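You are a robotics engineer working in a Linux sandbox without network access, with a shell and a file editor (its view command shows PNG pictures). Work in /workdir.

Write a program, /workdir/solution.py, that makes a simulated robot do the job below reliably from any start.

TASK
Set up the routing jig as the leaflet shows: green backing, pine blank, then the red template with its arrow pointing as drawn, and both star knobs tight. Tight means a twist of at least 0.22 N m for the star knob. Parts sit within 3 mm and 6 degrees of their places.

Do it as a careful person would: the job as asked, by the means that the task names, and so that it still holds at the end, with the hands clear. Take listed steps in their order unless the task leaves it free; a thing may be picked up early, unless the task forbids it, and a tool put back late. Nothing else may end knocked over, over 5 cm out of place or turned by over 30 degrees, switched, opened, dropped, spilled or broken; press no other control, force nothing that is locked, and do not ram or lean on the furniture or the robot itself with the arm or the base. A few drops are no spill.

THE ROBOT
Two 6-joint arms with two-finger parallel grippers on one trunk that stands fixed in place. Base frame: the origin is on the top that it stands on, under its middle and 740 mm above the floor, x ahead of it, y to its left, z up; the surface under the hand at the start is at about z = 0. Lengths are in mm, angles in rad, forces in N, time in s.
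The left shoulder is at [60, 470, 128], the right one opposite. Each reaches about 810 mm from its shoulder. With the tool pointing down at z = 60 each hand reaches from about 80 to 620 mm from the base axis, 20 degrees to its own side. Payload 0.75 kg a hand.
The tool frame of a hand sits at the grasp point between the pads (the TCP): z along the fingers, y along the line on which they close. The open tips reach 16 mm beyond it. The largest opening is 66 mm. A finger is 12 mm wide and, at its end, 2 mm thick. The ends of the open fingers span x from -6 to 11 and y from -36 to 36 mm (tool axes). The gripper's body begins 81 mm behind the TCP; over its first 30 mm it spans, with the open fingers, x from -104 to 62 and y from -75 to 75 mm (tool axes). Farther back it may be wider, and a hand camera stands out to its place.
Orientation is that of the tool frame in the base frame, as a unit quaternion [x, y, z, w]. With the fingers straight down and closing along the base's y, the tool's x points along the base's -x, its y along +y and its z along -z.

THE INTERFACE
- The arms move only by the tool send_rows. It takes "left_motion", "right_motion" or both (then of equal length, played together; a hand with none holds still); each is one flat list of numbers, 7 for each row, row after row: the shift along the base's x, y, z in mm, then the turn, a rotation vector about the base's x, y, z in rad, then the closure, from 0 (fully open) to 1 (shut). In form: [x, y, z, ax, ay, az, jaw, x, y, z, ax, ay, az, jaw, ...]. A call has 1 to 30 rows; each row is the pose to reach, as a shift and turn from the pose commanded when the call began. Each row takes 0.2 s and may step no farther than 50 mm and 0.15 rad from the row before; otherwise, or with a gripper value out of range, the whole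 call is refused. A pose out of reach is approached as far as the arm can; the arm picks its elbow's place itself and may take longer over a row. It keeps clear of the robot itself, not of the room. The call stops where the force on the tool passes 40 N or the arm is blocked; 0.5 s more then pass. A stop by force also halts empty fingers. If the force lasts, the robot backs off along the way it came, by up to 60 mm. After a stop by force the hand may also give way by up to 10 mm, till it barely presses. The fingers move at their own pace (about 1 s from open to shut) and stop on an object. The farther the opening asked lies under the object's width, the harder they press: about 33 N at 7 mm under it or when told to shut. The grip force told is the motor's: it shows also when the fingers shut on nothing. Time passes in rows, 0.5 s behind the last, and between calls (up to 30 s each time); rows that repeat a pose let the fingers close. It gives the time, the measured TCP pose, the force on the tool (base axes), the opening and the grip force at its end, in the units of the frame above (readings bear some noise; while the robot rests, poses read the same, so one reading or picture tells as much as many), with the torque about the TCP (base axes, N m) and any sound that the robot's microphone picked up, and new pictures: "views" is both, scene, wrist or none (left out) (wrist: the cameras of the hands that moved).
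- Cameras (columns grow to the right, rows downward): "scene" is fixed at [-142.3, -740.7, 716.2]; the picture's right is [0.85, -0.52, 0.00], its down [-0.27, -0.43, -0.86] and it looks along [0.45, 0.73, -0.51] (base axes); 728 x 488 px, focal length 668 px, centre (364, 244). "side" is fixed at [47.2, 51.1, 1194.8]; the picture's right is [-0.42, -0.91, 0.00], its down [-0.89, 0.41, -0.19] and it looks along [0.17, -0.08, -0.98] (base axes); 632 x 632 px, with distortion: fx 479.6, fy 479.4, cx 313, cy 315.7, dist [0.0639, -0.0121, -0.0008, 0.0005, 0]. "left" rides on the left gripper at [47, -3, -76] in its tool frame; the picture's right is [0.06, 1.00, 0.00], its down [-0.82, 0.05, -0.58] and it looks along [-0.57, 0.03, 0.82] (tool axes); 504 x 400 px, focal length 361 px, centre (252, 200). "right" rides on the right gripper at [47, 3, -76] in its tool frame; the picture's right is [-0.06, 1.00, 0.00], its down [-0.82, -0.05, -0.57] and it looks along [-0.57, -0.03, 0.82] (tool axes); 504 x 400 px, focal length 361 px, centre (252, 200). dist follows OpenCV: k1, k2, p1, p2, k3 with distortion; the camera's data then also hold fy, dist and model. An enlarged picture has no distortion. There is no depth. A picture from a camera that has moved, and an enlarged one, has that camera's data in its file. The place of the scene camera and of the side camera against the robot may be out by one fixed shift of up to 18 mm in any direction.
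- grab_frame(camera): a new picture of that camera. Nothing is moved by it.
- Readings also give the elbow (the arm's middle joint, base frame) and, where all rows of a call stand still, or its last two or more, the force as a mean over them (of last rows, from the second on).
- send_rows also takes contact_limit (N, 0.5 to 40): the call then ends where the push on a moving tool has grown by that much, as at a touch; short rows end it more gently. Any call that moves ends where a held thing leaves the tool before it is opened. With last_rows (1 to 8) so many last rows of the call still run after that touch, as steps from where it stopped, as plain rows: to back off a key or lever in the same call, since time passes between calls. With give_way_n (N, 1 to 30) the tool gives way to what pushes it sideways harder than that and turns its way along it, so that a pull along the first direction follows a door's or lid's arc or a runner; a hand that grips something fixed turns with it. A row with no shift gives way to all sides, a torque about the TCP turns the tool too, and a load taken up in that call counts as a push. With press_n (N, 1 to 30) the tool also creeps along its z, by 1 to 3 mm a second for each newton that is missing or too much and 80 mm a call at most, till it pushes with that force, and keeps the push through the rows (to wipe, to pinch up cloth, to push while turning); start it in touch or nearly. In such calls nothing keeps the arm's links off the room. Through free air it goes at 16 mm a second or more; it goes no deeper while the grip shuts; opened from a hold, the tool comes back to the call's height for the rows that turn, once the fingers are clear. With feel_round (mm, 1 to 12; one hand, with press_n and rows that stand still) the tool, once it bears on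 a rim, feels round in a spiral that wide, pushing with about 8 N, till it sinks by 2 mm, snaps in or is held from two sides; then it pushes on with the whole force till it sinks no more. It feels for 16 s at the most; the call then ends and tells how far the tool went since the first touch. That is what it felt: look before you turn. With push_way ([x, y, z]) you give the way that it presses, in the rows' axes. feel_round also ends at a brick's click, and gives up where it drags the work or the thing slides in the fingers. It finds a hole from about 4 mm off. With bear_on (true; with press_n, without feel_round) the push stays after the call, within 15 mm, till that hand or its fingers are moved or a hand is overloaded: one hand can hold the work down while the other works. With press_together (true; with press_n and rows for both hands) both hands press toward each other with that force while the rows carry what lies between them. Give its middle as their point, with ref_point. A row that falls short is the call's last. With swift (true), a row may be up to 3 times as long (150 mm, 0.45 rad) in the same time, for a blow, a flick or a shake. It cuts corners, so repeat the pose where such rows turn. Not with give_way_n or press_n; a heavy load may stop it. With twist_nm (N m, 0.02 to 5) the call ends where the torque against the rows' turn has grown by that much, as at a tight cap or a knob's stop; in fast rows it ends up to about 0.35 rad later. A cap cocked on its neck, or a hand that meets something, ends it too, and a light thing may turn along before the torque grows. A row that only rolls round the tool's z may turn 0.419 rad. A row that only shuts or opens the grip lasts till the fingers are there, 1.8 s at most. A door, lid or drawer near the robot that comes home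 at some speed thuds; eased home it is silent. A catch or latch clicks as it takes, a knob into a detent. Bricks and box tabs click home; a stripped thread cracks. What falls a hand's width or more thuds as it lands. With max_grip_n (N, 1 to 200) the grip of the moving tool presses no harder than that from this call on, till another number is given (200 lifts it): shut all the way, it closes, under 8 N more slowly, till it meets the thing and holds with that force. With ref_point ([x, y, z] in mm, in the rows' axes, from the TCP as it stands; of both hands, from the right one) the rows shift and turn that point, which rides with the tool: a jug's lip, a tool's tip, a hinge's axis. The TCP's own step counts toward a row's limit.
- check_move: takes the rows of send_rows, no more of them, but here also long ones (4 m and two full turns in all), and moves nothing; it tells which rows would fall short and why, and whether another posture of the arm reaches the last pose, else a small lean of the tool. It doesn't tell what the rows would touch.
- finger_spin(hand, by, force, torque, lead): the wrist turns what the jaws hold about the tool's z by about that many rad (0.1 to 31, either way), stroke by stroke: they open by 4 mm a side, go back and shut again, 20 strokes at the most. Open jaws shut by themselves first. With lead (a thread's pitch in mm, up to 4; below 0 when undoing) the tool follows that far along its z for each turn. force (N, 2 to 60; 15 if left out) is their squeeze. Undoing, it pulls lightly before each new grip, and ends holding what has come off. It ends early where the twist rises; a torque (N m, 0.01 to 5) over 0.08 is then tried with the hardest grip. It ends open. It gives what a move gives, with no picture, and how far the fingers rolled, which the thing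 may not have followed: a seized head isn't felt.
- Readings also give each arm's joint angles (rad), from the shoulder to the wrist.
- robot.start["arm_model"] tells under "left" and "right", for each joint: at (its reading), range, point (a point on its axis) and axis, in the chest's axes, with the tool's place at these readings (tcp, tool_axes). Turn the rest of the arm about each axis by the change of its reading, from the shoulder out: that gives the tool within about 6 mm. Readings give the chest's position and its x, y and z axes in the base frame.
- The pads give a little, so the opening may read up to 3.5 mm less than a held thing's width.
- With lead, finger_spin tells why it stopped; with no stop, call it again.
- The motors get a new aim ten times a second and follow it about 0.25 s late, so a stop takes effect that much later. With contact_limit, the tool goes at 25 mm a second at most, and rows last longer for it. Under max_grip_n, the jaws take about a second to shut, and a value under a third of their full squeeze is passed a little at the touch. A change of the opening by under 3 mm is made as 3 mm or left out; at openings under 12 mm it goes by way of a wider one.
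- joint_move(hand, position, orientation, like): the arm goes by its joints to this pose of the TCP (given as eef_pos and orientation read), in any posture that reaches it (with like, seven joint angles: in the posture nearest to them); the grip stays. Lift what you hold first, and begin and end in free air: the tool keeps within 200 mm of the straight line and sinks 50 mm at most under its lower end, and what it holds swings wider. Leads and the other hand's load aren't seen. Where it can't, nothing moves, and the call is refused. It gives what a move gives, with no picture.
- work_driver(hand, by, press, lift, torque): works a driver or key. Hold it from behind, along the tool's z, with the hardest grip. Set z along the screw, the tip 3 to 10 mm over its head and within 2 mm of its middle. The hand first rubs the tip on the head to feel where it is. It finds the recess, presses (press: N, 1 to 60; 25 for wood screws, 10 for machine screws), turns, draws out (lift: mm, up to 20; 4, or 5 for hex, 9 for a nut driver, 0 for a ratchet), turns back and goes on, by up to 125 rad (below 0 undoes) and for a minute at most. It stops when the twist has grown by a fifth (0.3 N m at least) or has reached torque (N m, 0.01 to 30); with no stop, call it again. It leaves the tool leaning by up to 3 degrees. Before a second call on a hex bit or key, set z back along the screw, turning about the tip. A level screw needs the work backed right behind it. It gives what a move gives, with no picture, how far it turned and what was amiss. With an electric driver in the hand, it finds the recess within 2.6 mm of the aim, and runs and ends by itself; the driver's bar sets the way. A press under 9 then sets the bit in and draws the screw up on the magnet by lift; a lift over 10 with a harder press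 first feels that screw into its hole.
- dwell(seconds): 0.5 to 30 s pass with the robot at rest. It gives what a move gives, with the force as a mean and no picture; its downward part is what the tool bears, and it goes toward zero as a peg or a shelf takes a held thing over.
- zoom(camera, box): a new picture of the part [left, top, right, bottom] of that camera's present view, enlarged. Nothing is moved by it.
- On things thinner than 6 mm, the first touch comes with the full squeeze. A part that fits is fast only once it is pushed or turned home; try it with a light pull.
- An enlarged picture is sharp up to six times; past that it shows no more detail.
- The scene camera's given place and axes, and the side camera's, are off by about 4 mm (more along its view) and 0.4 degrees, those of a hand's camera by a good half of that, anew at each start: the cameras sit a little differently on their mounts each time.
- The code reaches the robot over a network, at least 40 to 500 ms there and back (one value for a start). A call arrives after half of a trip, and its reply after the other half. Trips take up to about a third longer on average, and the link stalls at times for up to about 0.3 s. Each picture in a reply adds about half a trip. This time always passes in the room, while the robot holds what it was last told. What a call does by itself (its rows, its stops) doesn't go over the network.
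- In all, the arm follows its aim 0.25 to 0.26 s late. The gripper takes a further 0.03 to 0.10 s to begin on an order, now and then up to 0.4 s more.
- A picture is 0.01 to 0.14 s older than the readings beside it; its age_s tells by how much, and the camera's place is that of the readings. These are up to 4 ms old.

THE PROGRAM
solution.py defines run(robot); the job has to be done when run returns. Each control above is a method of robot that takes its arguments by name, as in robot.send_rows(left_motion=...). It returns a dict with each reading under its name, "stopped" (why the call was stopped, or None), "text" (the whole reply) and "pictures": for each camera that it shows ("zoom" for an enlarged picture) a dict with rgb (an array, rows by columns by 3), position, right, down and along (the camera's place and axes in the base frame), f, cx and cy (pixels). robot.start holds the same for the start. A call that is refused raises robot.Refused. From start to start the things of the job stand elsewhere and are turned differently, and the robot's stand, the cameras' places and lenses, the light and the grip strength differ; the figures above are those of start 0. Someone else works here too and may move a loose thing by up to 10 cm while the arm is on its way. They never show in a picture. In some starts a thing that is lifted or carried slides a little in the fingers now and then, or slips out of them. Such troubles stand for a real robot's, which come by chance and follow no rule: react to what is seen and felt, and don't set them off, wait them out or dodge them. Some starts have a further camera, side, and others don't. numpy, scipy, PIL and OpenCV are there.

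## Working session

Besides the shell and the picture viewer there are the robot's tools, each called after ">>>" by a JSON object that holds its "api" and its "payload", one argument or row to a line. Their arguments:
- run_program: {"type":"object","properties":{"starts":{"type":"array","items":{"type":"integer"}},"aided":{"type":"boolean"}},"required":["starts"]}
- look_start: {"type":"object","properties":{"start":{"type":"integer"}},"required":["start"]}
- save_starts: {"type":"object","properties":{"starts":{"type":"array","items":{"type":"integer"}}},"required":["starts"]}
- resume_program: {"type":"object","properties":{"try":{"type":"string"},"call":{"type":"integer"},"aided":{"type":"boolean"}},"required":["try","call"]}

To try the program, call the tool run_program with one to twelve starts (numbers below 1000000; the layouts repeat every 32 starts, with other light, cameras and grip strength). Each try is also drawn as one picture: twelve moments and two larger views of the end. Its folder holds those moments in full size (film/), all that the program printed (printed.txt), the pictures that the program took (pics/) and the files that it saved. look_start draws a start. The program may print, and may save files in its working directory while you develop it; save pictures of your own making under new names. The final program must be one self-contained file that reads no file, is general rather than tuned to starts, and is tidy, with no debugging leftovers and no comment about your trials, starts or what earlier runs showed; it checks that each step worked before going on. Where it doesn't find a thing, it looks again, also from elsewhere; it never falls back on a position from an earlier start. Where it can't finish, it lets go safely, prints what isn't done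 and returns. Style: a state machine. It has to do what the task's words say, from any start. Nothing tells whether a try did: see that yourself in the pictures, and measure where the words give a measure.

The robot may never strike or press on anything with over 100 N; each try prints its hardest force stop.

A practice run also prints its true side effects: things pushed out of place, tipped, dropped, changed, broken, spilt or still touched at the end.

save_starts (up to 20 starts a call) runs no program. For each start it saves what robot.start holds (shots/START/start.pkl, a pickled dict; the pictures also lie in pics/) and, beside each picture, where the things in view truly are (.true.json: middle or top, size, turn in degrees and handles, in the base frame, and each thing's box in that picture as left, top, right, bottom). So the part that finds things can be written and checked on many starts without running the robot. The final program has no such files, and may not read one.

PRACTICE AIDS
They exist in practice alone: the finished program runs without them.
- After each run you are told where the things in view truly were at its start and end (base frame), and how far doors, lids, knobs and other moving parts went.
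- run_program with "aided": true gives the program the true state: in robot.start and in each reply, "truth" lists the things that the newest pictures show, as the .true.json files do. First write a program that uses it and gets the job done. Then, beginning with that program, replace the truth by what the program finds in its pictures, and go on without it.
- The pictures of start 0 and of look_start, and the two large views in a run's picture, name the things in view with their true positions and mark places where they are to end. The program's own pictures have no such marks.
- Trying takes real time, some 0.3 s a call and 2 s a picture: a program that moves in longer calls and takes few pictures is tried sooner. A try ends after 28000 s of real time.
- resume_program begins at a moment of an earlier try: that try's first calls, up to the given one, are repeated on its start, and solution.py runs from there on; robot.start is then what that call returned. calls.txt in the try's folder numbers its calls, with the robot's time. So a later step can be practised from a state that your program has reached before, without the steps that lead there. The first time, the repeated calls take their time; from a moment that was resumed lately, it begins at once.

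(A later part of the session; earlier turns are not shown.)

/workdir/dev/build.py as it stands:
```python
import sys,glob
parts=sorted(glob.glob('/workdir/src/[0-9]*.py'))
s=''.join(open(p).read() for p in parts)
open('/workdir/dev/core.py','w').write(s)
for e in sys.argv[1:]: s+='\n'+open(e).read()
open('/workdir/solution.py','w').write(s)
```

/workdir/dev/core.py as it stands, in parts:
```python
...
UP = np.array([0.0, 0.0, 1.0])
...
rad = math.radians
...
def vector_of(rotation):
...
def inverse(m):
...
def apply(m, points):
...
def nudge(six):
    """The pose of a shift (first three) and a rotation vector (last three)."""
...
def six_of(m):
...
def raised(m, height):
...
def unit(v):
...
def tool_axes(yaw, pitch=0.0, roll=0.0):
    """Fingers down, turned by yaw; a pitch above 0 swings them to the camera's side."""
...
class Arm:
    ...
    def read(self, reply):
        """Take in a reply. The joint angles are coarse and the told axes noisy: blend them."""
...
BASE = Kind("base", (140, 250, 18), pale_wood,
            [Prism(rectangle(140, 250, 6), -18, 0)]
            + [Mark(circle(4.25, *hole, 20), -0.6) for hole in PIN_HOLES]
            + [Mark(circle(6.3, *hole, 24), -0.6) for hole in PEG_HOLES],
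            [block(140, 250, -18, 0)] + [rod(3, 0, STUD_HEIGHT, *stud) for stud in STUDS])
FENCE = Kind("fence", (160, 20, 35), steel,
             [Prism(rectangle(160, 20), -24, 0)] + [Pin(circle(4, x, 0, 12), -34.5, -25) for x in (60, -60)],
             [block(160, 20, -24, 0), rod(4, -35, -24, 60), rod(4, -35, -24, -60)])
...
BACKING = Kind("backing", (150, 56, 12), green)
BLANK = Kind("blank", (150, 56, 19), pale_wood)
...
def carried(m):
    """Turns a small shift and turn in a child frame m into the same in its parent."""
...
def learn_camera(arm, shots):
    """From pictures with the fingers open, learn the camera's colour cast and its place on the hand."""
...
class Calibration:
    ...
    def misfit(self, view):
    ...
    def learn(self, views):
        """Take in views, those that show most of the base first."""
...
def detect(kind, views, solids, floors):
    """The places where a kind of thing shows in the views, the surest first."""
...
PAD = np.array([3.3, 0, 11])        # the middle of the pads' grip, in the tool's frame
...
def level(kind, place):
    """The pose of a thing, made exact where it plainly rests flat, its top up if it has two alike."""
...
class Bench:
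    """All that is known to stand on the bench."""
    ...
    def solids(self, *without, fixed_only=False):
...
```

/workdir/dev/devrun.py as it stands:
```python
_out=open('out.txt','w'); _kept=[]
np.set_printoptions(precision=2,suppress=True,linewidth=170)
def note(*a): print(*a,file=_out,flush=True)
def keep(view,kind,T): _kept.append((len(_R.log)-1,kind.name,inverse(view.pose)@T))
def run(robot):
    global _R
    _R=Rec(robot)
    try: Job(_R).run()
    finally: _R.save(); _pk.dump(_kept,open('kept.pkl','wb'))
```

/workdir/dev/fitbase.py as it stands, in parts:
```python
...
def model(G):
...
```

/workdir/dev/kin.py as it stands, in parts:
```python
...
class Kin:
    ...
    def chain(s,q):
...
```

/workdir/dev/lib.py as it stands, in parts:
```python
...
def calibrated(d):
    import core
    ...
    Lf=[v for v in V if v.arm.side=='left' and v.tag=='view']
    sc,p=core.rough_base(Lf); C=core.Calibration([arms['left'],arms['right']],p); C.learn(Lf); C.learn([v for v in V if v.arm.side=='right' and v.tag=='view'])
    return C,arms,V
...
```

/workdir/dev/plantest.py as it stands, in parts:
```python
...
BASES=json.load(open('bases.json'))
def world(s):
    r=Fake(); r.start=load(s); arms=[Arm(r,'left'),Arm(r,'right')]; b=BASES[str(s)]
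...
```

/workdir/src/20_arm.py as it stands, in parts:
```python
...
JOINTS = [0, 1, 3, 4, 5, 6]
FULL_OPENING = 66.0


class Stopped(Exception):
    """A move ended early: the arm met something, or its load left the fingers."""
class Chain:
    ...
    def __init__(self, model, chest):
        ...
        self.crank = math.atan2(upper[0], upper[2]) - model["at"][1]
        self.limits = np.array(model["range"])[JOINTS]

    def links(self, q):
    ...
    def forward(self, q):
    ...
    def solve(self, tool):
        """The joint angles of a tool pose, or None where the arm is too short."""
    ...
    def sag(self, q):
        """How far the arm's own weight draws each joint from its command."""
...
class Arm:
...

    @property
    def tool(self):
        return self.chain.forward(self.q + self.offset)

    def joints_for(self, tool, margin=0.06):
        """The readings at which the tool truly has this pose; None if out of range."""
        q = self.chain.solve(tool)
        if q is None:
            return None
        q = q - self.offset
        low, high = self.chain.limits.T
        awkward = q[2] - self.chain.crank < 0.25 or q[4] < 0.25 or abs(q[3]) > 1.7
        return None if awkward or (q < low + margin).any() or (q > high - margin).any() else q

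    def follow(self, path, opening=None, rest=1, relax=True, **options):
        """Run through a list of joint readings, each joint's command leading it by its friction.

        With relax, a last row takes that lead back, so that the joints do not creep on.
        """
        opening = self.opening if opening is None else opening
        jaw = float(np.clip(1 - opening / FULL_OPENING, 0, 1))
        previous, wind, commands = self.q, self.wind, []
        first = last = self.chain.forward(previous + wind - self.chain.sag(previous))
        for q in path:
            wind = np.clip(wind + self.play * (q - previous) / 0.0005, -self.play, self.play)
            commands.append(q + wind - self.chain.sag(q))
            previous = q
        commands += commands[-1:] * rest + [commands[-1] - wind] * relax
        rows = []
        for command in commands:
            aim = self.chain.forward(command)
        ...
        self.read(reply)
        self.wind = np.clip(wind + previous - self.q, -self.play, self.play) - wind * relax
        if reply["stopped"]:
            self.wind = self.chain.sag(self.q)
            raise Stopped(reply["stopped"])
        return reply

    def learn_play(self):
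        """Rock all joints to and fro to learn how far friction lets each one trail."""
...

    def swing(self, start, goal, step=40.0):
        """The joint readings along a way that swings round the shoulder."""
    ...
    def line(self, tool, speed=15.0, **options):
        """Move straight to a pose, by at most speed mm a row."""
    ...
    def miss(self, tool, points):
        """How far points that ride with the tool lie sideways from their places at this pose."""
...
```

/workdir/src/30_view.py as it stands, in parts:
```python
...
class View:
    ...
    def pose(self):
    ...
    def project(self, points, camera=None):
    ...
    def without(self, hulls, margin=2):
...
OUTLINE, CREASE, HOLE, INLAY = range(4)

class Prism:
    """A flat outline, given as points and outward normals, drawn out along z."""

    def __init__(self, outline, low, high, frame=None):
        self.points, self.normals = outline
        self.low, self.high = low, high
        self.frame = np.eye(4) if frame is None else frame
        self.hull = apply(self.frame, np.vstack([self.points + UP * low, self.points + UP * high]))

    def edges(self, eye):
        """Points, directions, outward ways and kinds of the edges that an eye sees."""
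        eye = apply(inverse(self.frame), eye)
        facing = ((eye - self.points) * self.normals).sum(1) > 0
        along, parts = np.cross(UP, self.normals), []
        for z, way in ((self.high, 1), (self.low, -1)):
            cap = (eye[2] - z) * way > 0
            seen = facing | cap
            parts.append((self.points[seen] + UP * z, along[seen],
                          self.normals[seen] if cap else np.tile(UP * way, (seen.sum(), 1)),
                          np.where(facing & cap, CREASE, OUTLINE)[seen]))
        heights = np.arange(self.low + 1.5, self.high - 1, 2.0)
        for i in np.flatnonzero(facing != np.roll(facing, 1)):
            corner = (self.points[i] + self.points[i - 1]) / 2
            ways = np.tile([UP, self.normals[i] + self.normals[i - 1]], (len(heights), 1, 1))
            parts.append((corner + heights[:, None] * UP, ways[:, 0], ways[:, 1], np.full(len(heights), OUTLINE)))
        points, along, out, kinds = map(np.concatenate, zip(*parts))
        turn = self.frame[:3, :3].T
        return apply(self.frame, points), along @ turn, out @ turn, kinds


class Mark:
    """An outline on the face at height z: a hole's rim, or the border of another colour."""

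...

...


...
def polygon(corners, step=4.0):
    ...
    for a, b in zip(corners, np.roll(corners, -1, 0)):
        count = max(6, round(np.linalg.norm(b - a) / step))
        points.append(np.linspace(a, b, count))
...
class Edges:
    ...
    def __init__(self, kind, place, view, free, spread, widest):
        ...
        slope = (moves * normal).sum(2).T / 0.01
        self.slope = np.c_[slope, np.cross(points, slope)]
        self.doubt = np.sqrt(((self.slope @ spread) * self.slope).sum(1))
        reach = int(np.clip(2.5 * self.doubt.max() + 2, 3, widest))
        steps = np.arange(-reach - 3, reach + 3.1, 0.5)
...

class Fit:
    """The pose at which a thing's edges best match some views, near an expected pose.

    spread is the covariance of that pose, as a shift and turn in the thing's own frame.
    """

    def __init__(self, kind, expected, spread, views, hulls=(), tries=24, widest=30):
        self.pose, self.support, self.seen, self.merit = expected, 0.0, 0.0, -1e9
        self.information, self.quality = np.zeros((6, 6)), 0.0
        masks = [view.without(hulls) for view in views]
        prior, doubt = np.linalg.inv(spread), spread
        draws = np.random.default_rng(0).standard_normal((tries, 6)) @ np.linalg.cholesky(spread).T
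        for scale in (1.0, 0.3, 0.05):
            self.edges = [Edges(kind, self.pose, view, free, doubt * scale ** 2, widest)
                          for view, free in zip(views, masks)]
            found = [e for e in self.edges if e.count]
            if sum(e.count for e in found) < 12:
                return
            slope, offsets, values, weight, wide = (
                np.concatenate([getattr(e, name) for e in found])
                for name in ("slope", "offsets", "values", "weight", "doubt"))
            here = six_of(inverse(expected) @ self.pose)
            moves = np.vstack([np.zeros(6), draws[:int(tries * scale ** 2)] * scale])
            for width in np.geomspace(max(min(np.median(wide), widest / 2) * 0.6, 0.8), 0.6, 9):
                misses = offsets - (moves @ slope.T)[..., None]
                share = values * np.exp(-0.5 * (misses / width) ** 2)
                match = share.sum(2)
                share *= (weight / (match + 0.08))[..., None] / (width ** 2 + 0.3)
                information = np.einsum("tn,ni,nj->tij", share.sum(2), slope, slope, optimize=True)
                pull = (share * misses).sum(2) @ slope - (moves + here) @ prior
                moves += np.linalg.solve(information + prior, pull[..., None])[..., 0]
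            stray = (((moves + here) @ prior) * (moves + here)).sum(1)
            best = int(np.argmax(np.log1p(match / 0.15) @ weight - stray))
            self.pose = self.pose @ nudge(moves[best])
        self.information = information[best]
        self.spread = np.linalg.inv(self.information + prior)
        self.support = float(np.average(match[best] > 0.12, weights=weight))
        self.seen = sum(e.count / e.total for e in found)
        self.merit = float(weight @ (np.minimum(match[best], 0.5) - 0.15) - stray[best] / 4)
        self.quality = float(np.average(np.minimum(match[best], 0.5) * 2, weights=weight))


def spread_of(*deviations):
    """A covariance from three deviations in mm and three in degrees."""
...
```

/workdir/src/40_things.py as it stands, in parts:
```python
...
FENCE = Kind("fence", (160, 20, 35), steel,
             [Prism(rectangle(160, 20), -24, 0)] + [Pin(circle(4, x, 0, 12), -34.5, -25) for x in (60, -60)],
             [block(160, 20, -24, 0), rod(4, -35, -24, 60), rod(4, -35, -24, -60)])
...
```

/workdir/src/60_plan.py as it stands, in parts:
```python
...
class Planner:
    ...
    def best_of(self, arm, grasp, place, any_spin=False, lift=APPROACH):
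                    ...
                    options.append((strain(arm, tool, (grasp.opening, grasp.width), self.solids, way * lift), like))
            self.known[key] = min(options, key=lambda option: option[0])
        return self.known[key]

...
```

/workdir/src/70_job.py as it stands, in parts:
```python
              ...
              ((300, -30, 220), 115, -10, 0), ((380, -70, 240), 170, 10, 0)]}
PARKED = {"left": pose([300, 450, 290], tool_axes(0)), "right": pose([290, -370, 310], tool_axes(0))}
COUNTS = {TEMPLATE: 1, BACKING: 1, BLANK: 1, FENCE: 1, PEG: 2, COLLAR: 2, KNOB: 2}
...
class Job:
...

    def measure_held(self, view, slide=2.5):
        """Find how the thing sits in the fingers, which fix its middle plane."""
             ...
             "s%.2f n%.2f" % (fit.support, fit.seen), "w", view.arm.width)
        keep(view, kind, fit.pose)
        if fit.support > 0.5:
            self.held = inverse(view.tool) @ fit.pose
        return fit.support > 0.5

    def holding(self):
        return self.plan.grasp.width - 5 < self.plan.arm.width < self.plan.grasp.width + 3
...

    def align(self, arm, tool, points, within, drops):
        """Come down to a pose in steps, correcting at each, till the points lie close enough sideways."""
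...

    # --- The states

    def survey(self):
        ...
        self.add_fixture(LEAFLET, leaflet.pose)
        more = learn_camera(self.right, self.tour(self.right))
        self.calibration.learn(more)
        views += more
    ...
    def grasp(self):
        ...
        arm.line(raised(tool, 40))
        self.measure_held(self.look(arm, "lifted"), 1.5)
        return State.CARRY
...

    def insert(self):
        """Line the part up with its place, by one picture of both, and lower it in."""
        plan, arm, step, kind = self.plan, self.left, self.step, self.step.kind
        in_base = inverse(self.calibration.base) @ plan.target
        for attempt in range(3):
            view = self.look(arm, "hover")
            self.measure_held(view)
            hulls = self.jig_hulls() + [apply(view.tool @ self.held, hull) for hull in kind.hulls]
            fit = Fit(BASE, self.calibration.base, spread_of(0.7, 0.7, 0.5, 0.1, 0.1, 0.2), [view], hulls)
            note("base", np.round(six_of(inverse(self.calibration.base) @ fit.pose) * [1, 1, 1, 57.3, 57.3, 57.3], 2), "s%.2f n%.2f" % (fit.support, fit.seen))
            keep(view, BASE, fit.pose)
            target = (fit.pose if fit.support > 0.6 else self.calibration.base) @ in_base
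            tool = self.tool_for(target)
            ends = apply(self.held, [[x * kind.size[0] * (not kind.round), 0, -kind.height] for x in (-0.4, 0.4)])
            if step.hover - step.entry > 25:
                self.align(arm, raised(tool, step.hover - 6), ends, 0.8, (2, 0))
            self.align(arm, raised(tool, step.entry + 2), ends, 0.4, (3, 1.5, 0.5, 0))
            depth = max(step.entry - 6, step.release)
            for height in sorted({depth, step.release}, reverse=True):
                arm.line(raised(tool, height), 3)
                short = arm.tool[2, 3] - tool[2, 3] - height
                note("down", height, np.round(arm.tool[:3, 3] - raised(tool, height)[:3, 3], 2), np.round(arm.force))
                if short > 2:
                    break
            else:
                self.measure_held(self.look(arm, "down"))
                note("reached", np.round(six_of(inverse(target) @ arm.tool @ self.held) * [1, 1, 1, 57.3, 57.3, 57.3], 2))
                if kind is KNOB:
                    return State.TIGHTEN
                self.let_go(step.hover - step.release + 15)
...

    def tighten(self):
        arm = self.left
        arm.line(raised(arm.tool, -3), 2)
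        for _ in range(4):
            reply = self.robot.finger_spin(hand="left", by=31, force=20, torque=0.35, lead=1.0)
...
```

```bash
cd /workdir; python3 - <<'EOF'
import re
p='src/30_view.py'; s=open(p).read()
a=s.index('class Prism:'); b=s.index('class Mark:')
s=s[:a]+'''class Prism:
    """A flat outline, given as points and outward normals, drawn out along z. Its edges are eased."""

    def __init__(self, outline, low, high, ease=0.0):
        self.points, self.normals = outline
        self.low, self.high, self.ease = low, high, ease
        self.hull = np.vstack([self.points + UP * low, self.points + UP * high])

    def edges(self, eye):
        """Points, directions, outward ways and kinds of the edges that an eye sees."""
        facing = ((eye - self.points) * self.normals).sum(1) > 0
        parts = []
        for z, way in ((self.high, 1), (self.low, -1)):
            cap = (eye[2] - z) * way > 0
            seen = facing | cap
            parts.append((self.points[seen] + UP * z, np.cross(UP, self.normals[seen]), self.normals[seen],
                          np.tile(UP * way, (seen.sum(), 1)), np.where(facing & cap, CREASE, OUTLINE)[seen]))
        heights = np.arange(self.low + 1.5, self.high - 1, 2.0)
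        for i in np.flatnonzero(facing != np.roll(facing, 1)):
            ways = np.tile([UP, self.normals[i], self.normals[i - 1]], (len(heights), 1, 1))
            parts.append(((self.points[i] + self.points[i - 1]) / 2 + heights[:, None] * UP,
                          *np.moveaxis(ways, 1, 0), np.full(len(heights), OUTLINE)))
        points, along, one, other, kinds = map(np.concatenate, zip(*parts))
        across = unit(np.cross(along, points - eye))
        across *= np.where((across * (one + other)).sum(1, keepdims=True) < 0, -1, 1)
        rounding = np.where(kinds[:, None] == CREASE, unit(one + other), across)
        inward = (one + other) / (1 + (one * other).sum(1, keepdims=True))
        return points + self.ease * (rounding - inward), along, np.where(kinds[:, None] == CREASE, one, across), kinds


'''+s[b:]
open(p,'w').write(s)
EOF
python3 dev/build.py; cd dev; cat > an25.py <<'EOF'
from lib import *; from core import *
import sys
for run in sys.argv[1:]:
    C,arms,V=calibrated(run)
    C.learn([v for v in V if v.tag in('low',)])
    S=Bench(C).solids()
    for e in (0,.5,1,1.5,2):
        FENCE.edges[0].ease=e
        f=detect(FENCE,[v for v in V if v.tag=='view'],S,[0])[0]; P=level(FENCE,f.pose)
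        N=[v for v in V if v.tag=='near'][0]
        g=Fit(FENCE,P,spread_of(3,2,3,.7,.7,2),[N],tries=40); print(e,f.pose[:3,3],'%.1f'%f.merit,'near',six_of(inverse(P)@g.pose)*[1,1,1,57,57,57],g.pose[:3,3],'%.2f %.1f'%(g.support,g.merit))
    FENCE.edges[0].ease=0
    for e in (0,.5,1,1.5):
        BASE.edges[0].ease=e; C.learn([v for v in V if v.tag in('low','view')]); 
        print('base',e,np.mean([C.misfit(v)[1] for v in C.sightings]),np.mean([Fit(BASE,C.base,spread_of(.3,.3,.3,.1,.1,.1),[v]).merit for v in V if v.tag=='low']),C.values[6:9],C.base[:2,3])
    BASE.edges[0].ease=0
EOF
python3 an25.py 012_start0 012_start22
```

```text
0 [165.2   98.17  35.26] 57.1 near [-3.96 -0.8  -3.15  0.09  0.25  0.08] [164.03  94.35  31.85] 1.00 18.8
0.5 [165.26  98.17  35.32] 60.7 near [-3.85 -0.71 -2.72  0.09  0.25  0.06] [164.08  94.47  32.28] 1.00 18.9
1 [165.32  98.19  35.37] 61.4 near [-3.72 -0.63 -2.2   0.09  0.21  0.05] [164.15  94.62  32.8 ] 1.00 18.9
1.5 [165.36  98.24  35.39] 59.6 near [-3.6  -0.55 -1.75  0.09  0.21  0.03] [164.22  94.77  33.25] 1.00 19.0
2 [165.36  98.2   35.36] 56.1 near [-3.37 -0.48 -1.3   0.09  0.2  -0.  ] [164.28  94.91  33.7 ] 1.00 19.1
base 0 2.9585316605875227 33.19806930339867 [-0.34  0.71 -0.96] [387.73 244.72]
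base 0.5 3.1178895598829537 33.11581692905776 [-0.34  0.81 -0.86] [387.45 244.63]
base 1 3.6318262497932094 32.73374303574022 [-0.35  0.91 -0.79] [387.13 244.52]
base 1.5 4.545633723603544 31.70394538207912 [-0.36  0.99 -0.69] [386.82 244.42]
0 [173.98 -65.28  36.08] 71.4 near [-3.55  0.3  -2.47 -0.16  0.53  0.19] [172.91 -68.73  32.53] 0.97 29.8
0.5 [174.08 -65.2   36.28] 80.2 near [-2.36  0.19 -1.06  0.13  0.5   0.1 ] [173.34 -67.55  33.94] 0.97 29.9
1 [174.18 -65.13  36.46] 81.8 near [-1.32  0.09  0.24  0.35  0.45  0.03] [173.71 -66.5   35.24] 0.97 29.8
1.5 [174.25 -65.08  36.61] 79.4 near [-0.17 -0.04  1.67  0.59  0.37 -0.04] [174.13 -65.36  36.67] 0.98 29.3
2 [174.34 -65.02  36.81] 71.6 near [ 0.82 -0.19  2.98  0.83  0.28 -0.09] [174.51 -64.38  37.98] 0.97 28.2
base 0 1.7736048968488898 33.8989682159269 [-0.55 -0.1  -0.32] [338.39 193.2 ]
base 0.5 2.111825966698884 33.613410114165745 [-0.56 -0.04 -0.18] [338.14 193.14]
base 1 2.824546989789766 32.79841164779884 [-0.55  0.04 -0.05] [337.89 193.08]
base 1.5 3.800689391162031 31.333565003325525 [-0.56  0.09  0.07] [337.61 193.02]
```

```bash
cd /workdir; python3 - <<'EOF'
def sub(p,a,b,n=1):
    s=open(p).read(); assert a in s,(p,a); open(p,'w').write(s.replace(a,b) if n==0 else s.replace(a,b,n))
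p='src/30_view.py'
sub(p,'''        self.slope = np.c_[slope, np.cross(points, slope)]
        self.doubt = np.sqrt(((self.slope @ spread) * self.slope).sum(1))
''','''        self.slope = np.c_[slope, np.cross(points, slope), (slope * out).sum(1) * (kinds == OUTLINE)]
        self.doubt = np.sqrt(((self.slope[:, :6] @ spread) * self.slope[:, :6]).sum(1))
''')
a=open(p).read(); i=a.index('class Fit:'); j=a.index('def spread_of')
open(p,'w').write(a[:i]+'''class Fit:
    """The pose at which a thing's edges best match some views, near an expected pose.

    spread is the covariance of that pose, as a shift and turn in the thing's own frame.
    Light makes an outline look a little wider or narrower: that is a seventh unknown.
    """

    SWELL = 0.25

    def __init__(self, kind, expected, spread, views, hulls=(), tries=24, widest=30):
        self.pose, self.spread, self.information = expected, spread, np.zeros((6, 6))
        self.support, self.seen, self.merit = 0.0, 0.0, -1e9
        masks = [view.without(hulls) for view in views]
        prior = np.eye(7) / self.SWELL ** 2
        prior[:6, :6] = np.linalg.inv(spread)
        draws = np.random.default_rng(0).standard_normal((tries, 7)) @ np.linalg.cholesky(np.linalg.inv(prior)).T
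        for scale in (1.0, 0.3, 0.05):
            found = [Edges(kind, self.pose, view, free, spread * scale ** 2, widest)
                     for view, free in zip(views, masks)]
            found = [e for e in found if e.count]
            if sum(e.count for e in found) < 12:
                return
            slope, offsets, values, weight, wide = (
                np.concatenate([getattr(e, name) for e in found])
                for name in ("slope", "offsets", "values", "weight", "doubt"))
            here = np.r_[six_of(inverse(expected) @ self.pose), 0]
            moves = np.vstack([np.zeros(7), draws[:int(tries * scale ** 2)] * scale])
            for width in np.geomspace(max(min(np.median(wide), widest / 2) * 0.6, 0.8), 0.6, 9):
                misses = offsets - (moves @ slope.T)[..., None]
                share = values * np.exp(-0.5 * (misses / width) ** 2)
                match = share.sum(2)
                share *= (weight / (match + 0.08))[..., None] / (width ** 2 + 0.3)
                information = np.einsum("tn,ni,nj->tij", share.sum(2), slope, slope, optimize=True)
                pull = (share * misses).sum(2) @ slope - (moves + here) @ prior
                moves += np.linalg.solve(information + prior, pull[..., None])[..., 0]
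            stray = (((moves + here) @ prior) * (moves + here)).sum(1)
            best = int(np.argmax(np.log1p(match / 0.15) @ weight - stray))
            self.pose = self.pose @ nudge(moves[best, :6])
        self.spread = np.linalg.inv(information[best] + prior)[:6, :6]
        self.information = np.linalg.inv(self.spread) - prior[:6, :6]
        self.support = float(np.average(match[best] > 0.12, weights=weight))
        self.seen = sum(e.count / e.total for e in found)
        self.merit = float(weight @ (np.minimum(match[best], 0.5) - 0.15) - stray[best] / 4)


'''+a[j:])
sub('src/40_things.py','Prism(rectangle(160, 20), -24, 0)]','Prism(rectangle(160, 20), -24, 0, 0.9)]')
p='src/20_arm.py'
sub(p,'''        self.limits = np.array(model["range"])[JOINTS]
''','''        self.limits = np.array(model["range"])[JOINTS]
''')
sub(p,'''        awkward = q[2] - self.chain.crank < 0.25 or q[4] < 0.25 or abs(q[3]) > 1.7
''','''        awkward = (q[2] - self.chain.crank < 0.25 or q[4] < 0.25 or abs(q[3]) > 1.7
                   or not HEADINGS[0] + margin / 5 < q[0] < HEADINGS[1] - margin / 5)
''')
sub(p,'''FULL_OPENING = 66.0
''','''FULL_OPENING = 66.0
HEADINGS = (-1.13, 1.325)   # beyond these readings of the first joint the robot's own guard halts the arm
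''')
sub(p,'''    def follow(self, path, opening=None, rest=1, relax=True, **options):
        """Run through a list of joint readings, each joint's command leading it by its friction.

        With relax, a last row takes that lead back, so that the joints do not creep on.
        """
        opening = self.opening if opening is None else opening
        jaw = float(np.clip(1 - opening / FULL_OPENING, 0, 1))
        previous, wind, commands = self.q, self.wind, []
        first = last = self.chain.forward(previous + wind - self.chain.sag(previous))
''','''    @property
    def command(self):
        return self.chain.forward(self.q + self.wind - self.chain.sag(self.q))

    def may_go(self, tool, opening):
        """Whether the robot's guard lets the hand come down to this pose."""
        close = [np.linalg.norm((tool[:3, 3] - middle)[:2]) < reach
                 for middle, reach in ((self.chain.shoulder, 260), (np.zeros(3), 170))]
        if not any(close):
            return True
        goal, first, rows = self.joints_for(tool, 0.0), self.command, []
        clear = self.joints_for(pose(self.chain.shoulder * [1, 1, 0] + [330, 0, 250], tool_axes(0)), 0.0)
        clear[[0, 5]] = goal[[0, 5]]
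        for q in self.swing(self.q, clear, 120.0) + self.swing(clear, goal, 60.0):
            aim = self.chain.forward(q)
            rows += [*(aim - first)[:3, 3], *vector_of(aim[:3, :3] @ first[:3, :3].T), 1 - opening / FULL_OPENING]
        reply = self.robot.check_move(**{self.side + "_motion": [float(v) for v in rows]})
        return "fall short" not in reply["text"]

    def follow(self, path, opening=None, rest=1, relax=True, pressing=False, **options):
        """Run through a list of joint readings, each joint's command leading it by its friction.

        With relax, a last row takes that lead back, so that the joints do not creep on.
        With pressing, the hand may be held back by what it touches.
        """
        opening = self.opening if opening is None else opening
        jaw = float(np.clip(1 - opening / FULL_OPENING, 0, 1))
        previous, wind, commands = self.q, self.wind, []
        first = last = self.command
''')
sub(p,'''        self.wind = np.clip(wind + previous - self.q, -self.play, self.play) - wind * relax
        if reply["stopped"]:
            self.wind = self.chain.sag(self.q)
            raise Stopped(reply["stopped"])
        return reply
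''','''        lead = wind + previous - self.q
        self.wind = (lead if pressing else np.clip(lead, -self.play, self.play)) - wind * relax
        if reply["stopped"] or "out of reach" in reply["text"]:
            self.wind = self.chain.sag(self.q)
            raise Stopped(reply["stopped"] or "out of reach")
        return reply

    def feel(self, width, force):
        """Press down and feel round for a hole."""
        return self.follow([self.q], rest=0, relax=False, press_n=force, feel_round=width, push_way=[0, 0, -1])
''')
p='src/60_plan.py'
sub(p,'''            self.known[key] = min(options, key=lambda option: option[0])
''','''            options.sort(key=lambda option: option[0])
            self.known[key] = next(option for option in options if option[0] == math.inf
                                   or arm.may_go(option[1] @ grasp.tool, grasp.opening))
''')
p='src/70_job.py'
sub(p,'''PARKED =''','''# Poses over the base, in its frame, from which the left arm is calibrated where it has to be exact.
CLOSE_LOOKS = [((38, 0, 85), 180), ((-35, 45, 85), -90), ((0, 80, 115), 0), ((0, -80, 95), 90)]
PARKED =''')
sub(p,'''        more = learn_camera(self.right, self.tour(self.right))
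''','''        for place, yaw in CLOSE_LOOKS:
            tool = self.calibration.base @ pose(place, tool_axes(rad(yaw)))
            q = self.left.joints_for(tool)
            if q is not None and min(clearances(self.left, q, FULL_OPENING, self.bench.solids())) > 5:
                self.go(self.left, tool)
                views.append(self.look(self.left, "low"))
        self.calibration.learn(views)
        more = learn_camera(self.right, self.tour(self.right))
''')
a=open(p).read(); i=a.index('    def align(self'); j=a.index('    # --- The states')
a=a[:i]+'''    def align(self, arm, tool, points, within, tries=8):
        """Go to a pose, again and again, till the points lie close enough to their places sideways."""
        for count in range(tries):
            arm.line(tool, 12)
            note("align", np.round(six_of(arm.tool @ inverse(pose(tool[:3, 3], tool[:3, :3])))[3:] * 57.3, 2),
                 np.round(arm.tool[:3, 3] - tool[:3, 3], 2), round(arm.miss(tool, points), 2), np.round(arm.force))
            if arm.miss(tool, points) < within * (1 + count / tries) and abs(arm.tool[2, 3] - tool[2, 3]) < 3:
                return

    def lower(self, arm, tool, height):
        """Push down to a height over a pose, and tell how far the hand was held back."""
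        arm.line(raised(tool, height), 3, pressing=True)
        note("down", height, np.round(arm.tool[:3, 3] - raised(tool, height)[:3, 3], 2), np.round(arm.force))
        return arm.tool[2, 3] - tool[2, 3] - height

'''+a[j:]
i=a.index('    def insert(self'); j=a.index('    def tighten(self')
a=a[:i]+'''    def insert(self):
        """Line the part up with its place and lower it in; feel round for the way in if it sits on a rim."""
        plan, arm, step, kind = self.plan, self.left, self.step, self.step.kind
        for attempt in range(3):
            self.measure_held(self.look(arm, "hover"))
            tool = self.tool_for(plan.target)
            ends = apply(self.held, [[x * kind.size[0] * (not kind.round), 0, -kind.height] for x in (-0.4, 0.4)])
            if step.hover - step.entry > 25:
                self.align(arm, raised(tool, step.hover - 6), ends, 0.9)
            self.align(arm, raised(tool, step.entry + 3), ends, 0.45)
            inside = step.entry - 4
            self.lower(arm, tool, step.entry - 9)
            if arm.tool[2, 3] - tool[2, 3] > inside:
                self.measure_held(self.look(arm, "blocked"))
                note("feel", arm.feel(4, 8)["text"].split("left_elbow")[1][:400], arm.tool[:3, 3] - tool[:3, 3])
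            if arm.tool[2, 3] - tool[2, 3] < inside:
                tool[:2, 3] = arm.tool[:2, 3]
                self.lower(arm, tool, step.release - (6 if step.release < 3 else 0))
                self.measure_held(self.look(arm, "down"))
                note("reached", np.round(six_of(inverse(plan.target) @ arm.tool @ self.held) * [1, 1, 1, 57.3, 57.3, 57.3], 2))
                if kind is KNOB:
                    return State.TIGHTEN
                self.let_go(step.hover - step.release + 15)
                return State.CHECK
            arm.line(raised(tool, step.hover))
        self.troubles += 20
        return State.FINISH

'''+a[j:]
open(p,'w').write(a)
sub(p,'''        keep(view, kind, fit.pose)
        if fit.support < 0.55:''','''        keep(view, kind, fit.pose)
        devzoom(self, view, kind, fit.pose)
        if fit.support < 0.55:''')
open('dev/devrun.py','a').write('''
def devzoom(job,view,kind,T):
    P=apply(T,[[0,0,0]] if kind.round else [[x*kind.size[0]/2,y*kind.size[1]/2,0] for x in(1,-1) for y in (1,-1)])
    u=view.project(P); u=u[np.argmin(np.abs(u-[252,220]).sum(1))]
    h=60 if kind.round else 42
    x,y=int(np.clip(u[0],h*1.26,503-h*1.26)),int(np.clip(u[1],h,399-h))
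    job.robot.tag='zoom'; job.robot.zoom(camera=view.arm.side,box=[int(x-h*1.26),y-h,int(x+h*1.26),y+h])
''')
EOF
sed -i 's/print(f.quality.*//' dev/an12.py; grep -n "quality\|\.edges\b" src/*.py | grep -v "kind.edges\|self.edges =" ; python3 dev/build.py dev/logger.py dev/devrun.py; cd dev; sed -i 's/^def world(s):/Arm.may_go=lambda *a:True\ndef world(s):/' plantest.py; sed -i 's/C.learn(Lf); /C.learn(Lf); C.learn(Lf+[v for v in V if v.tag=="low"][:4]); /' lib.py; python3 an25.py 012_start0 2>&1 | head -5; timeout 500 python3 plantest.py
```

```text
src/30_view.py:141:        return tuple(part[:len(part) * int(side_on)] for part in super().edges(eye))
src/50_find.py:125:            return view.shows(view.project(apply(self.base, BASE.edges[0].hull))).mean()
0 [165.08  98.34  35.07] 60.1 near [-1.69 -0.59 -0.71  0.08  0.15  0.18] [164.77  96.65  34.29] 1.00 18.9
0.5 [165.18  98.42  35.09] 61.5 near [-1.79 -0.58 -0.46  0.07  0.17  0.13] [164.78  96.64  34.54] 1.00 19.0
1 [165.33  98.62  35.1 ] 62.2 near [-1.97 -0.59 -0.16  0.07  0.17  0.1 ] [164.8   96.68  34.84] 1.00 19.0
1.5 [165.43  98.71  35.13] 60.5 near [-2.11 -0.58  0.11  0.06  0.17  0.08] [164.8   96.65  35.11] 1.00 19.1
2 [165.53  98.77  35.14] 57.5 near [-2.21 -0.58  0.38  0.06  0.17  0.06] [164.8   96.65  35.38] 1.00 19.1
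0 fen:L0.2 peg:L0.1 peg:L0.0 bac:L1.1 bla:L2.0 tem:L1.1 col:L1.0 col:L1.0 kno:L0.0 kno:L0.0 2s
1 fen:L0.3 peg:L0.6 peg:L1.1 bac:L1.0 bla:RL3.2 tem:L1.1 col:L1.0 col:L1.1 kno:LL0.0 kno:LL0.0 2s
2 fen:L1.5 peg:L0.1 peg:L1.3 bac:L0.8 bla:RL2.2 tem:L1.1 col:L1.9 col:L2.7 kno:L0.3 kno:FAIL[123.  -7.] 6s
3 fen:L0.2 peg:L0.1 peg:L0.3 bac:L1.0 bla:L2.2 tem:L1.1 col:L1.0 col:L3.7 kno:L0.0 kno:L0.3 1s
4 fen:L1.5 peg:L0.1 peg:L0.0 bac:L0.9 bla:RL0.9 tem:L1.1 col:L1.0 col:L1.0 kno:L0.0 kno:L0.1 2s
5 fen:L0.1 peg:L0.2 peg:L1.8 bac:LL1.8 bla:RL3.2 tem:L1.1 col:L1.0 col:L2.7 kno:L0.0 kno:LL0.0 2s
6 fen:L0.2 peg:L0.1 peg:L0.7 bac:L0.9 bla:L1.1 tem:L1.1 col:L1.0 col:L1.9 kno:L0.1 kno:LL0.0 1s
7 fen:L0.2 peg:L1.2 peg:FAIL[464. 267.] bac:L0.9 bla:RL2.3 tem:L1.1 col:L1.9 col:L3.5 kno:L0.0 kno:L0.2 1s
8 fen:L0.2 peg:L0.1 peg:L0.4 bac:L2.7 bla:LL0.8 tem:L1.1 col:L1.1 col:L1.1 kno:L0.0 kno:L0.4 2s
9 fen:L0.8 peg:L0.1 peg:LL0.0 bac:L0.9 bla:RL1.0 tem:L1.1 col:L1.0 col:L1.0 kno:L0.1 kno:LL0.0 2s
10 fen:L1.0 peg:L0.1 peg:L0.1 bac:L0.8 bla:RL0.9 tem:L1.1 col:L1.0 col:L1.0 kno:L0.0 kno:L0.0 2s
11 fen:L0.2 peg:L0.1 peg:L0.0 bac:L1.6 bla:RL0.8 tem:L1.1 col:L1.9 col:L1.9 kno:L0.0 kno:L0.0 2s
12 fen:FAIL[93. 30.] peg:L0.1 peg:L0.0 bac:L1.4 bla:RL3.1 tem:L1.1 col:L1.0 col:L1.9 kno:L0.2 kno:L1.0 3s
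13 fen:RL2.3 peg:L0.1 peg:L1.2 bac:L1.0 bla:RL3.2 tem:L1.1 col:L1.0 col:L1.0 kno:L0.0 kno:L0.0 2s
14 fen:FAIL[209. -29.] peg:L0.8 peg:FAIL[ 254. -122.] bac:FAIL[442. 242.] bla:RLL2.2 tem:L1.1 col:L1.0 col:L1.9 kno:L0.0 kno:L0.4 3s
15 fen:L0.4 peg:L0.1 peg:L0.1 bac:L0.8 bla:LL0.8 tem:L1.1 col:L1.0 col:L2.8 kno:L0.0 kno:L0.0 2s
16 fen:L1.2 peg:L0.1 peg:L1.3 bac:L1.1 bla:RL0.8 tem:L1.1 col:L1.9 col:L2.8 kno:L0.0 kno:L0.1 2s
17 fen:L2.6 peg:L0.1 peg:L0.2 bac:L0.8 bla:RL0.9 tem:L1.1 col:L1.0 col:L1.0 kno:L0.1 kno:L0.2 2s
18 fen:L0.2 peg:L0.2 peg:L1.1 bac:L1.1 bla:RL3.2 tem:L1.1 col:L1.0 col:L1.8 kno:L0.0 kno:LL0.0 2s
19 fen:L0.2 peg:L0.1 peg:L1.2 bac:LL1.8 bla:RL3.1 tem:L1.1 col:L1.2 col:L1.5 kno:L0.4 kno:LL0.0 2s
20 fen:L1.4 peg:L0.1 peg:L0.7 bac:L0.8 bla:RL1.7 tem:L1.1 col:L1.1 col:L1.8 kno:L0.0 kno:L0.2 3s
21 fen:L0.2 peg:L1.2 peg:L1.8 bac:L1.2 bla:RL3.2 tem:L1.1 col:L1.1 col:L1.8 kno:L0.0 kno:L0.5 2s
22 fen:L2.3 peg:L0.1 peg:L0.1 bac:L0.9 bla:RL3.2 tem:L1.1 col:L1.0 col:L1.0 kno:L0.0 kno:L0.0 2s
23 fen:L0.3 peg:L0.1 peg:L0.0 bac:L0.9 bla:FAIL[ 360. -110.] tem:L1.1 col:L1.0 col:L1.0 kno:L0.1 kno:L0.8 3s
24 fen:L0.1 peg:L0.3 peg:L0.7 bac:L4.1 bla:RL0.8 tem:L1.1 col:L1.0 col:L1.1 kno:L0.0 kno:LL0.0 2s
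25 fen:RL2.4 peg:L0.1 peg:L0.5 bac:L1.0 bla:RL3.1 tem:L1.1 col:L1.1 col:L1.8 kno:L0.1 kno:LL0.0 3s
26 fen:L0.2 peg:L0.1 peg:L0.0 bac:L1.0 bla:RL0.9 tem:L1.1 col:L1.0 col:L1.0 kno:LL0.0 kno:LL0.2 2s
27 fen:L1.6 peg:L0.4 peg:L0.5 bac:L0.9 bla:LL3.1 tem:L1.1 col:L1.1 col:L1.1 kno:L0.0 kno:LL0.0 2s
28 fen:L0.4 peg:L0.1 peg:L0.5 bac:L1.1 bla:RL3.1 tem:L1.1 col:L1.1 col:L1.2 kno:LL0.0 kno:LL0.0 3s
29 fen:L1.1 peg:L0.1 peg:L0.0 bac:L1.1 bla:L0.9 tem:L1.1 col:L1.0 col:L1.1 kno:L0.0 kno:L0.0 1s
30 fen:L0.2 peg:L0.1 peg:L0.2 bac:L1.0 bla:RL3.1 tem:L1.1 col:L1.0 col:L1.1 kno:L0.2 kno:LL0.0 2s
31 fen:L1.1 peg:L0.1 peg:L1.7 bac:FAIL[382. 537.] bla:LL3.2 tem:L1.1 col:L1.0 col:L2.3 kno:L0.0 kno:L0.1 2s
```

>>> {"api": "run_program", "payload": {
  "starts": [0]
}}

```text
start 0: the program ran to its end; ended at 125 s after 63 calls; force stops 0; side effects: jig fence is still touched; picture: runs/015_start0/film.png
truly, at the start (base frame, mm): aluminum fence middle [166.0, 99.0, 18.0], turned -113.0 degrees; fiberboard backing middle [541.0, 512.0, 6.0], turned -5.0 degrees; pine blank middle [306.0, -65.0, 10.0], turned -179.0 degrees; arrow template middle [374.0, 423.0, 16.0], turned -6.0 degrees; stop peg middle [472.0, 271.0, 20.0], turned 157.0 degrees; spacer collar middle [279.0, 145.0, 5.0], turned -176.0 degrees; stop peg middle [489.0, 192.0, 20.0], turned 24.0 degrees; spacer collar middle [412.0, 496.0, 5.0], turned 138.0 degrees; star knob middle [230.0, 448.0, 12.0], turned 61.0 degrees; star knob middle [259.0, 321.0, 12.0], turned -114.0 degrees; thumb nut middle [424.0, -401.0, 149.0], turned -90.0 degrees; lantern roof middle [378.0, -355.0, 165.0], turned -90.0 degrees; amber pane middle [378.0, -401.0, 78.0], turned 0.0 degrees; thumb nut middle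 [332.0, -309.0, 149.0], turned -90.0 degrees; amber pane middle [332.0, -355.0, 78.0], turned -90.0 degrees; amber pane middle [378.0, -309.0, 78.0], turned -180.0 degrees
truly, at the end (base frame, mm): aluminum fence middle [426.0, 245.0, 25.0], turned -90.0 degrees; fiberboard backing middle [541.0, 512.0, 6.0], turned -5.0 degrees; pine blank middle [306.0, -65.0, 10.0], turned -179.0 degrees; arrow template middle [374.0, 423.0, 16.0], turned -6.0 degrees; stop peg middle [472.0, 271.0, 20.0], turned 157.0 degrees; spacer collar middle [279.0, 145.0, 5.0], turned -176.0 degrees; stop peg middle [489.0, 192.0, 20.0], turned 24.0 degrees; spacer collar middle [412.0, 496.0, 5.0], turned 138.0 degrees; star knob middle [230.0, 448.0, 12.0], turned 61.0 degrees; star knob middle [259.0, 321.0, 12.0], turned -114.0 degrees; thumb nut middle [332.0, -309.0, 149.0], turned -90.0 degrees; lantern roof middle [378.0, -355.0, 165.0], turned -90.0 degrees; routing jig leaflet middle [619.0, 205.0, 133.0], turned -88.0 degrees; template rest middle [374.0, 423.0, 6.0], turned -6.0 degrees; peg holder middle [398.0, 40.0, 10.0], turned -90.0 degrees; thumb nut middle [424.0, -401.0, 149.0], turned -90.0 degrees
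A move was stopped: stopped in row 1 (left hand): it sank and bears again, or is held from two sides; the commanded pose is now the measured one
Not done: fence, left peg, right peg, backing, blank, template, left collar, right collar, left knob, right knob
```

```bash
cd /workdir; sed -n '/^calib/,$p' runs/015_start0/out.txt | grep -v "^route" | cut -c1-200
```

```text
calib [387.7 245.3] 13 [0.   0.01 0.01 0.   0.   0.01] [0.   0.01 0.01 0.   0.   0.  ]
STATE CHOOSE None t 60.5 78.0
plan left 0.16 True [165.  99.  35.] [ 3.3  0.  -2. ] [426. 245.  42.]
STATE APPROACH fence t 60.5 78.0
near [ 1.92  0.74  0.12 -0.06 -0.39  0.42] s1.00 n0.65
STATE GRASP fence t 97.8 93.5
at grasp [ 0.19 -0.15  1.17  0.03  0.14  0.06] [ 1. -0.  0.]
shut 19.4 [-0.38 -0.43  1.19  0.16 -0.12 -0.11]
held [-1.29 -0.21 -1.11 -0.03  1.02  0.34] s0.96 n0.52 w 19.4
STATE CARRY fence t 107.9 93.5
STATE INSERT fence t 112.2 93.5
held [ 1.78  0.04  1.16 -0.24 -1.84 -0.34] s0.98 n0.51 w 19.4
align [-0.36  0.31 -0.03] [ 0.24 -0.37 -1.56] 0.58 [-0.  1. -2.]
align [ 0.01  0.19 -0.02] [ 0.17  0.26 -1.61] 0.28 [ 0.  0. -2.]
down 2 [ 2.19 -0.09  7.27] [-0.  2.  7.]
held [-1.29  0.39 -0.79  0.26  0.11  0.21] s0.98 n0.53 w 19.4
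STATE RECOVER fence t 125.1 93.5
STATE FINISH fence t 125.1 93.5
```

```bash
cd /workdir; cat > dev/ed.py <<'EOF'
def sub(p,a,b,n=1):
    p='/workdir/src/'+p; s=open(p).read(); assert a in s,(p,a); open(p,'w').write(s.replace(a,b) if n==0 else s.replace(a,b,n))
def between(p,a,b,new):
    p='/workdir/src/'+p; s=open(p).read(); i=s.index(a); j=s.index(b,i+1) if b else len(s); open(p,'w').write(s[:i]+new+s[j:])
EOF
cd dev; python3 - <<'EOF'
from ed import *
between('20_arm.py','    def feel(self','    def learn_play','''    def feel(self, width, force):
        """Press down, feel round for a hole, and push on till the hand sinks no more."""
        try:
            self.follow([self.q], rest=0, relax=False, press_n=force, feel_round=width, push_way=[0, 0, -1])
        except Stopped as stop:
            note("feel", stop)

''')
between('70_job.py','    def measure_held','    def holding','''    def measure_held(self, view, doubt=0.25):
        """Find how the thing sits in the fingers, which fix its middle plane: as before, or slid."""
        kind = self.step.kind
        carry = carried(inverse(self.held) @ pose(PAD))
        steady, slid = (Fit(kind, view.tool @ self.held, carry @ spread @ carry.T, [view], tries=60)
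                        for spread in (spread_of(doubt, 0.3, doubt, 0.3, doubt, 6 * doubt if kind is KNOB else 0.3),
                                       spread_of(3, 0.5, 2.5, 1, 4, 6 if kind is KNOB else 0.7)))
        fit = slid if slid.merit > steady.merit + 1.5 else steady
        for f in (steady, slid):
            note("held", "*" if f is fit else " ", np.round(six_of(inverse(view.tool) @ f.pose @ inverse(self.held)) * [1, 1, 1, 57.3, 57.3, 57.3], 2),
                 "s%.2f n%.2f m%.1f" % (f.support, f.seen, f.merit), "w", view.arm.width)
        keep(view, kind, fit.pose)
        if fit.support > 0.5:
            self.held = inverse(view.tool) @ fit.pose
        return fit.support > 0.5

''')
sub('70_job.py','self.look(arm, "lifted"), 1.5)','self.look(arm, "lifted"), 0.6)')
between('70_job.py','''            inside = step.entry - 4''','''                self.measure_held(self.look(arm, "down"))''','''            inside = step.entry - 4
            if kind not in (BACKING, BLANK) or self.lower(arm, tool, max(step.release, step.entry - 8)) > 3:
                arm.feel(3 + attempt, 8)
                note("felt", arm.tool[:3, 3] - tool[:3, 3], np.round(arm.force))
            if arm.tool[2, 3] - tool[2, 3] < inside or kind is KNOB:
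                if arm.tool[2, 3] - tool[2, 3] > step.release + 2 and kind in (BACKING, BLANK):
                    self.lower(arm, tool, step.release)
''')
sub('70_job.py','''        arm.line(raised(arm.tool, -3), 2)
''','')
sub('30_view.py','count = max(6, round','count = max(9, round')
EOF
cd ..; python3 dev/build.py dev/logger.py dev/devrun.py
```

```text
(no output)
```

>>> {"api": "run_program", "payload": {
  "starts": [0]
}}

```text
start 0: the program ran to its end; ended at 1056 s after 322 calls; force stops 0; side effects: none; picture: runs/016_start0/film.png
truly, at the start (base frame, mm): aluminum fence middle [166.0, 99.0, 18.0], turned -113.0 degrees; fiberboard backing middle [541.0, 512.0, 6.0], turned -5.0 degrees; pine blank middle [306.0, -65.0, 10.0], turned -179.0 degrees; arrow template middle [374.0, 423.0, 16.0], turned -6.0 degrees; stop peg middle [472.0, 271.0, 20.0], turned 157.0 degrees; spacer collar middle [279.0, 145.0, 5.0], turned -176.0 degrees; stop peg middle [489.0, 192.0, 20.0], turned 24.0 degrees; spacer collar middle [412.0, 496.0, 5.0], turned 138.0 degrees; star knob middle [230.0, 448.0, 12.0], turned 61.0 degrees; star knob middle [259.0, 321.0, 12.0], turned -114.0 degrees; thumb nut middle [424.0, -401.0, 149.0], turned -90.0 degrees; lantern roof middle [378.0, -355.0, 165.0], turned -90.0 degrees; amber pane middle [378.0, -401.0, 78.0], turned 0.0 degrees; thumb nut middle [332.0, -309.0, 149.0], turned -90.0 degrees; amber pane middle [332.0, -355.0, 78.0], turned -90.0 degrees; amber pane middle [378.0, -309.0, 78.0], turned -180.0 degrees
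truly, at the end (base frame, mm): aluminum fence middle [426.0, 245.0, 25.0], turned -90.0 degrees; fiberboard backing middle [388.0, 245.0, 24.0], turned -90.0 degrees; pine blank middle [387.0, 246.0, 39.0], turned -90.0 degrees; arrow template middle [388.0, 244.0, 53.0], turned -90.0 degrees; stop peg middle [353.0, 290.0, 24.0], turned -123.0 degrees; spacer collar middle [388.0, 325.0, 62.0], turned -153.0 degrees; stop peg middle [353.0, 200.0, 24.0], turned 129.0 degrees; spacer collar middle [388.0, 165.0, 62.0], turned 158.0 degrees; star knob middle [388.0, 324.0, 79.0], turned 85.0 degrees; star knob middle [388.0, 166.0, 79.0], turned -102.0 degrees; thumb nut middle [332.0, -309.0, 149.0], turned -90.0 degrees; lantern roof middle [378.0, -355.0, 165.0], turned -90.0 degrees; thumb nut middle [424.0, -401.0, 149.0], turned -90.0 degrees; amber pane middle [332.0, -355.0, 78.0], turned -90.0 degrees; amber pane middle [378.0, -401.0, 78.0], turned 0.0 degrees; amber pane middle [378.0, -309.0, 78.0], turned -180.0 degrees
The jig is set up.
```

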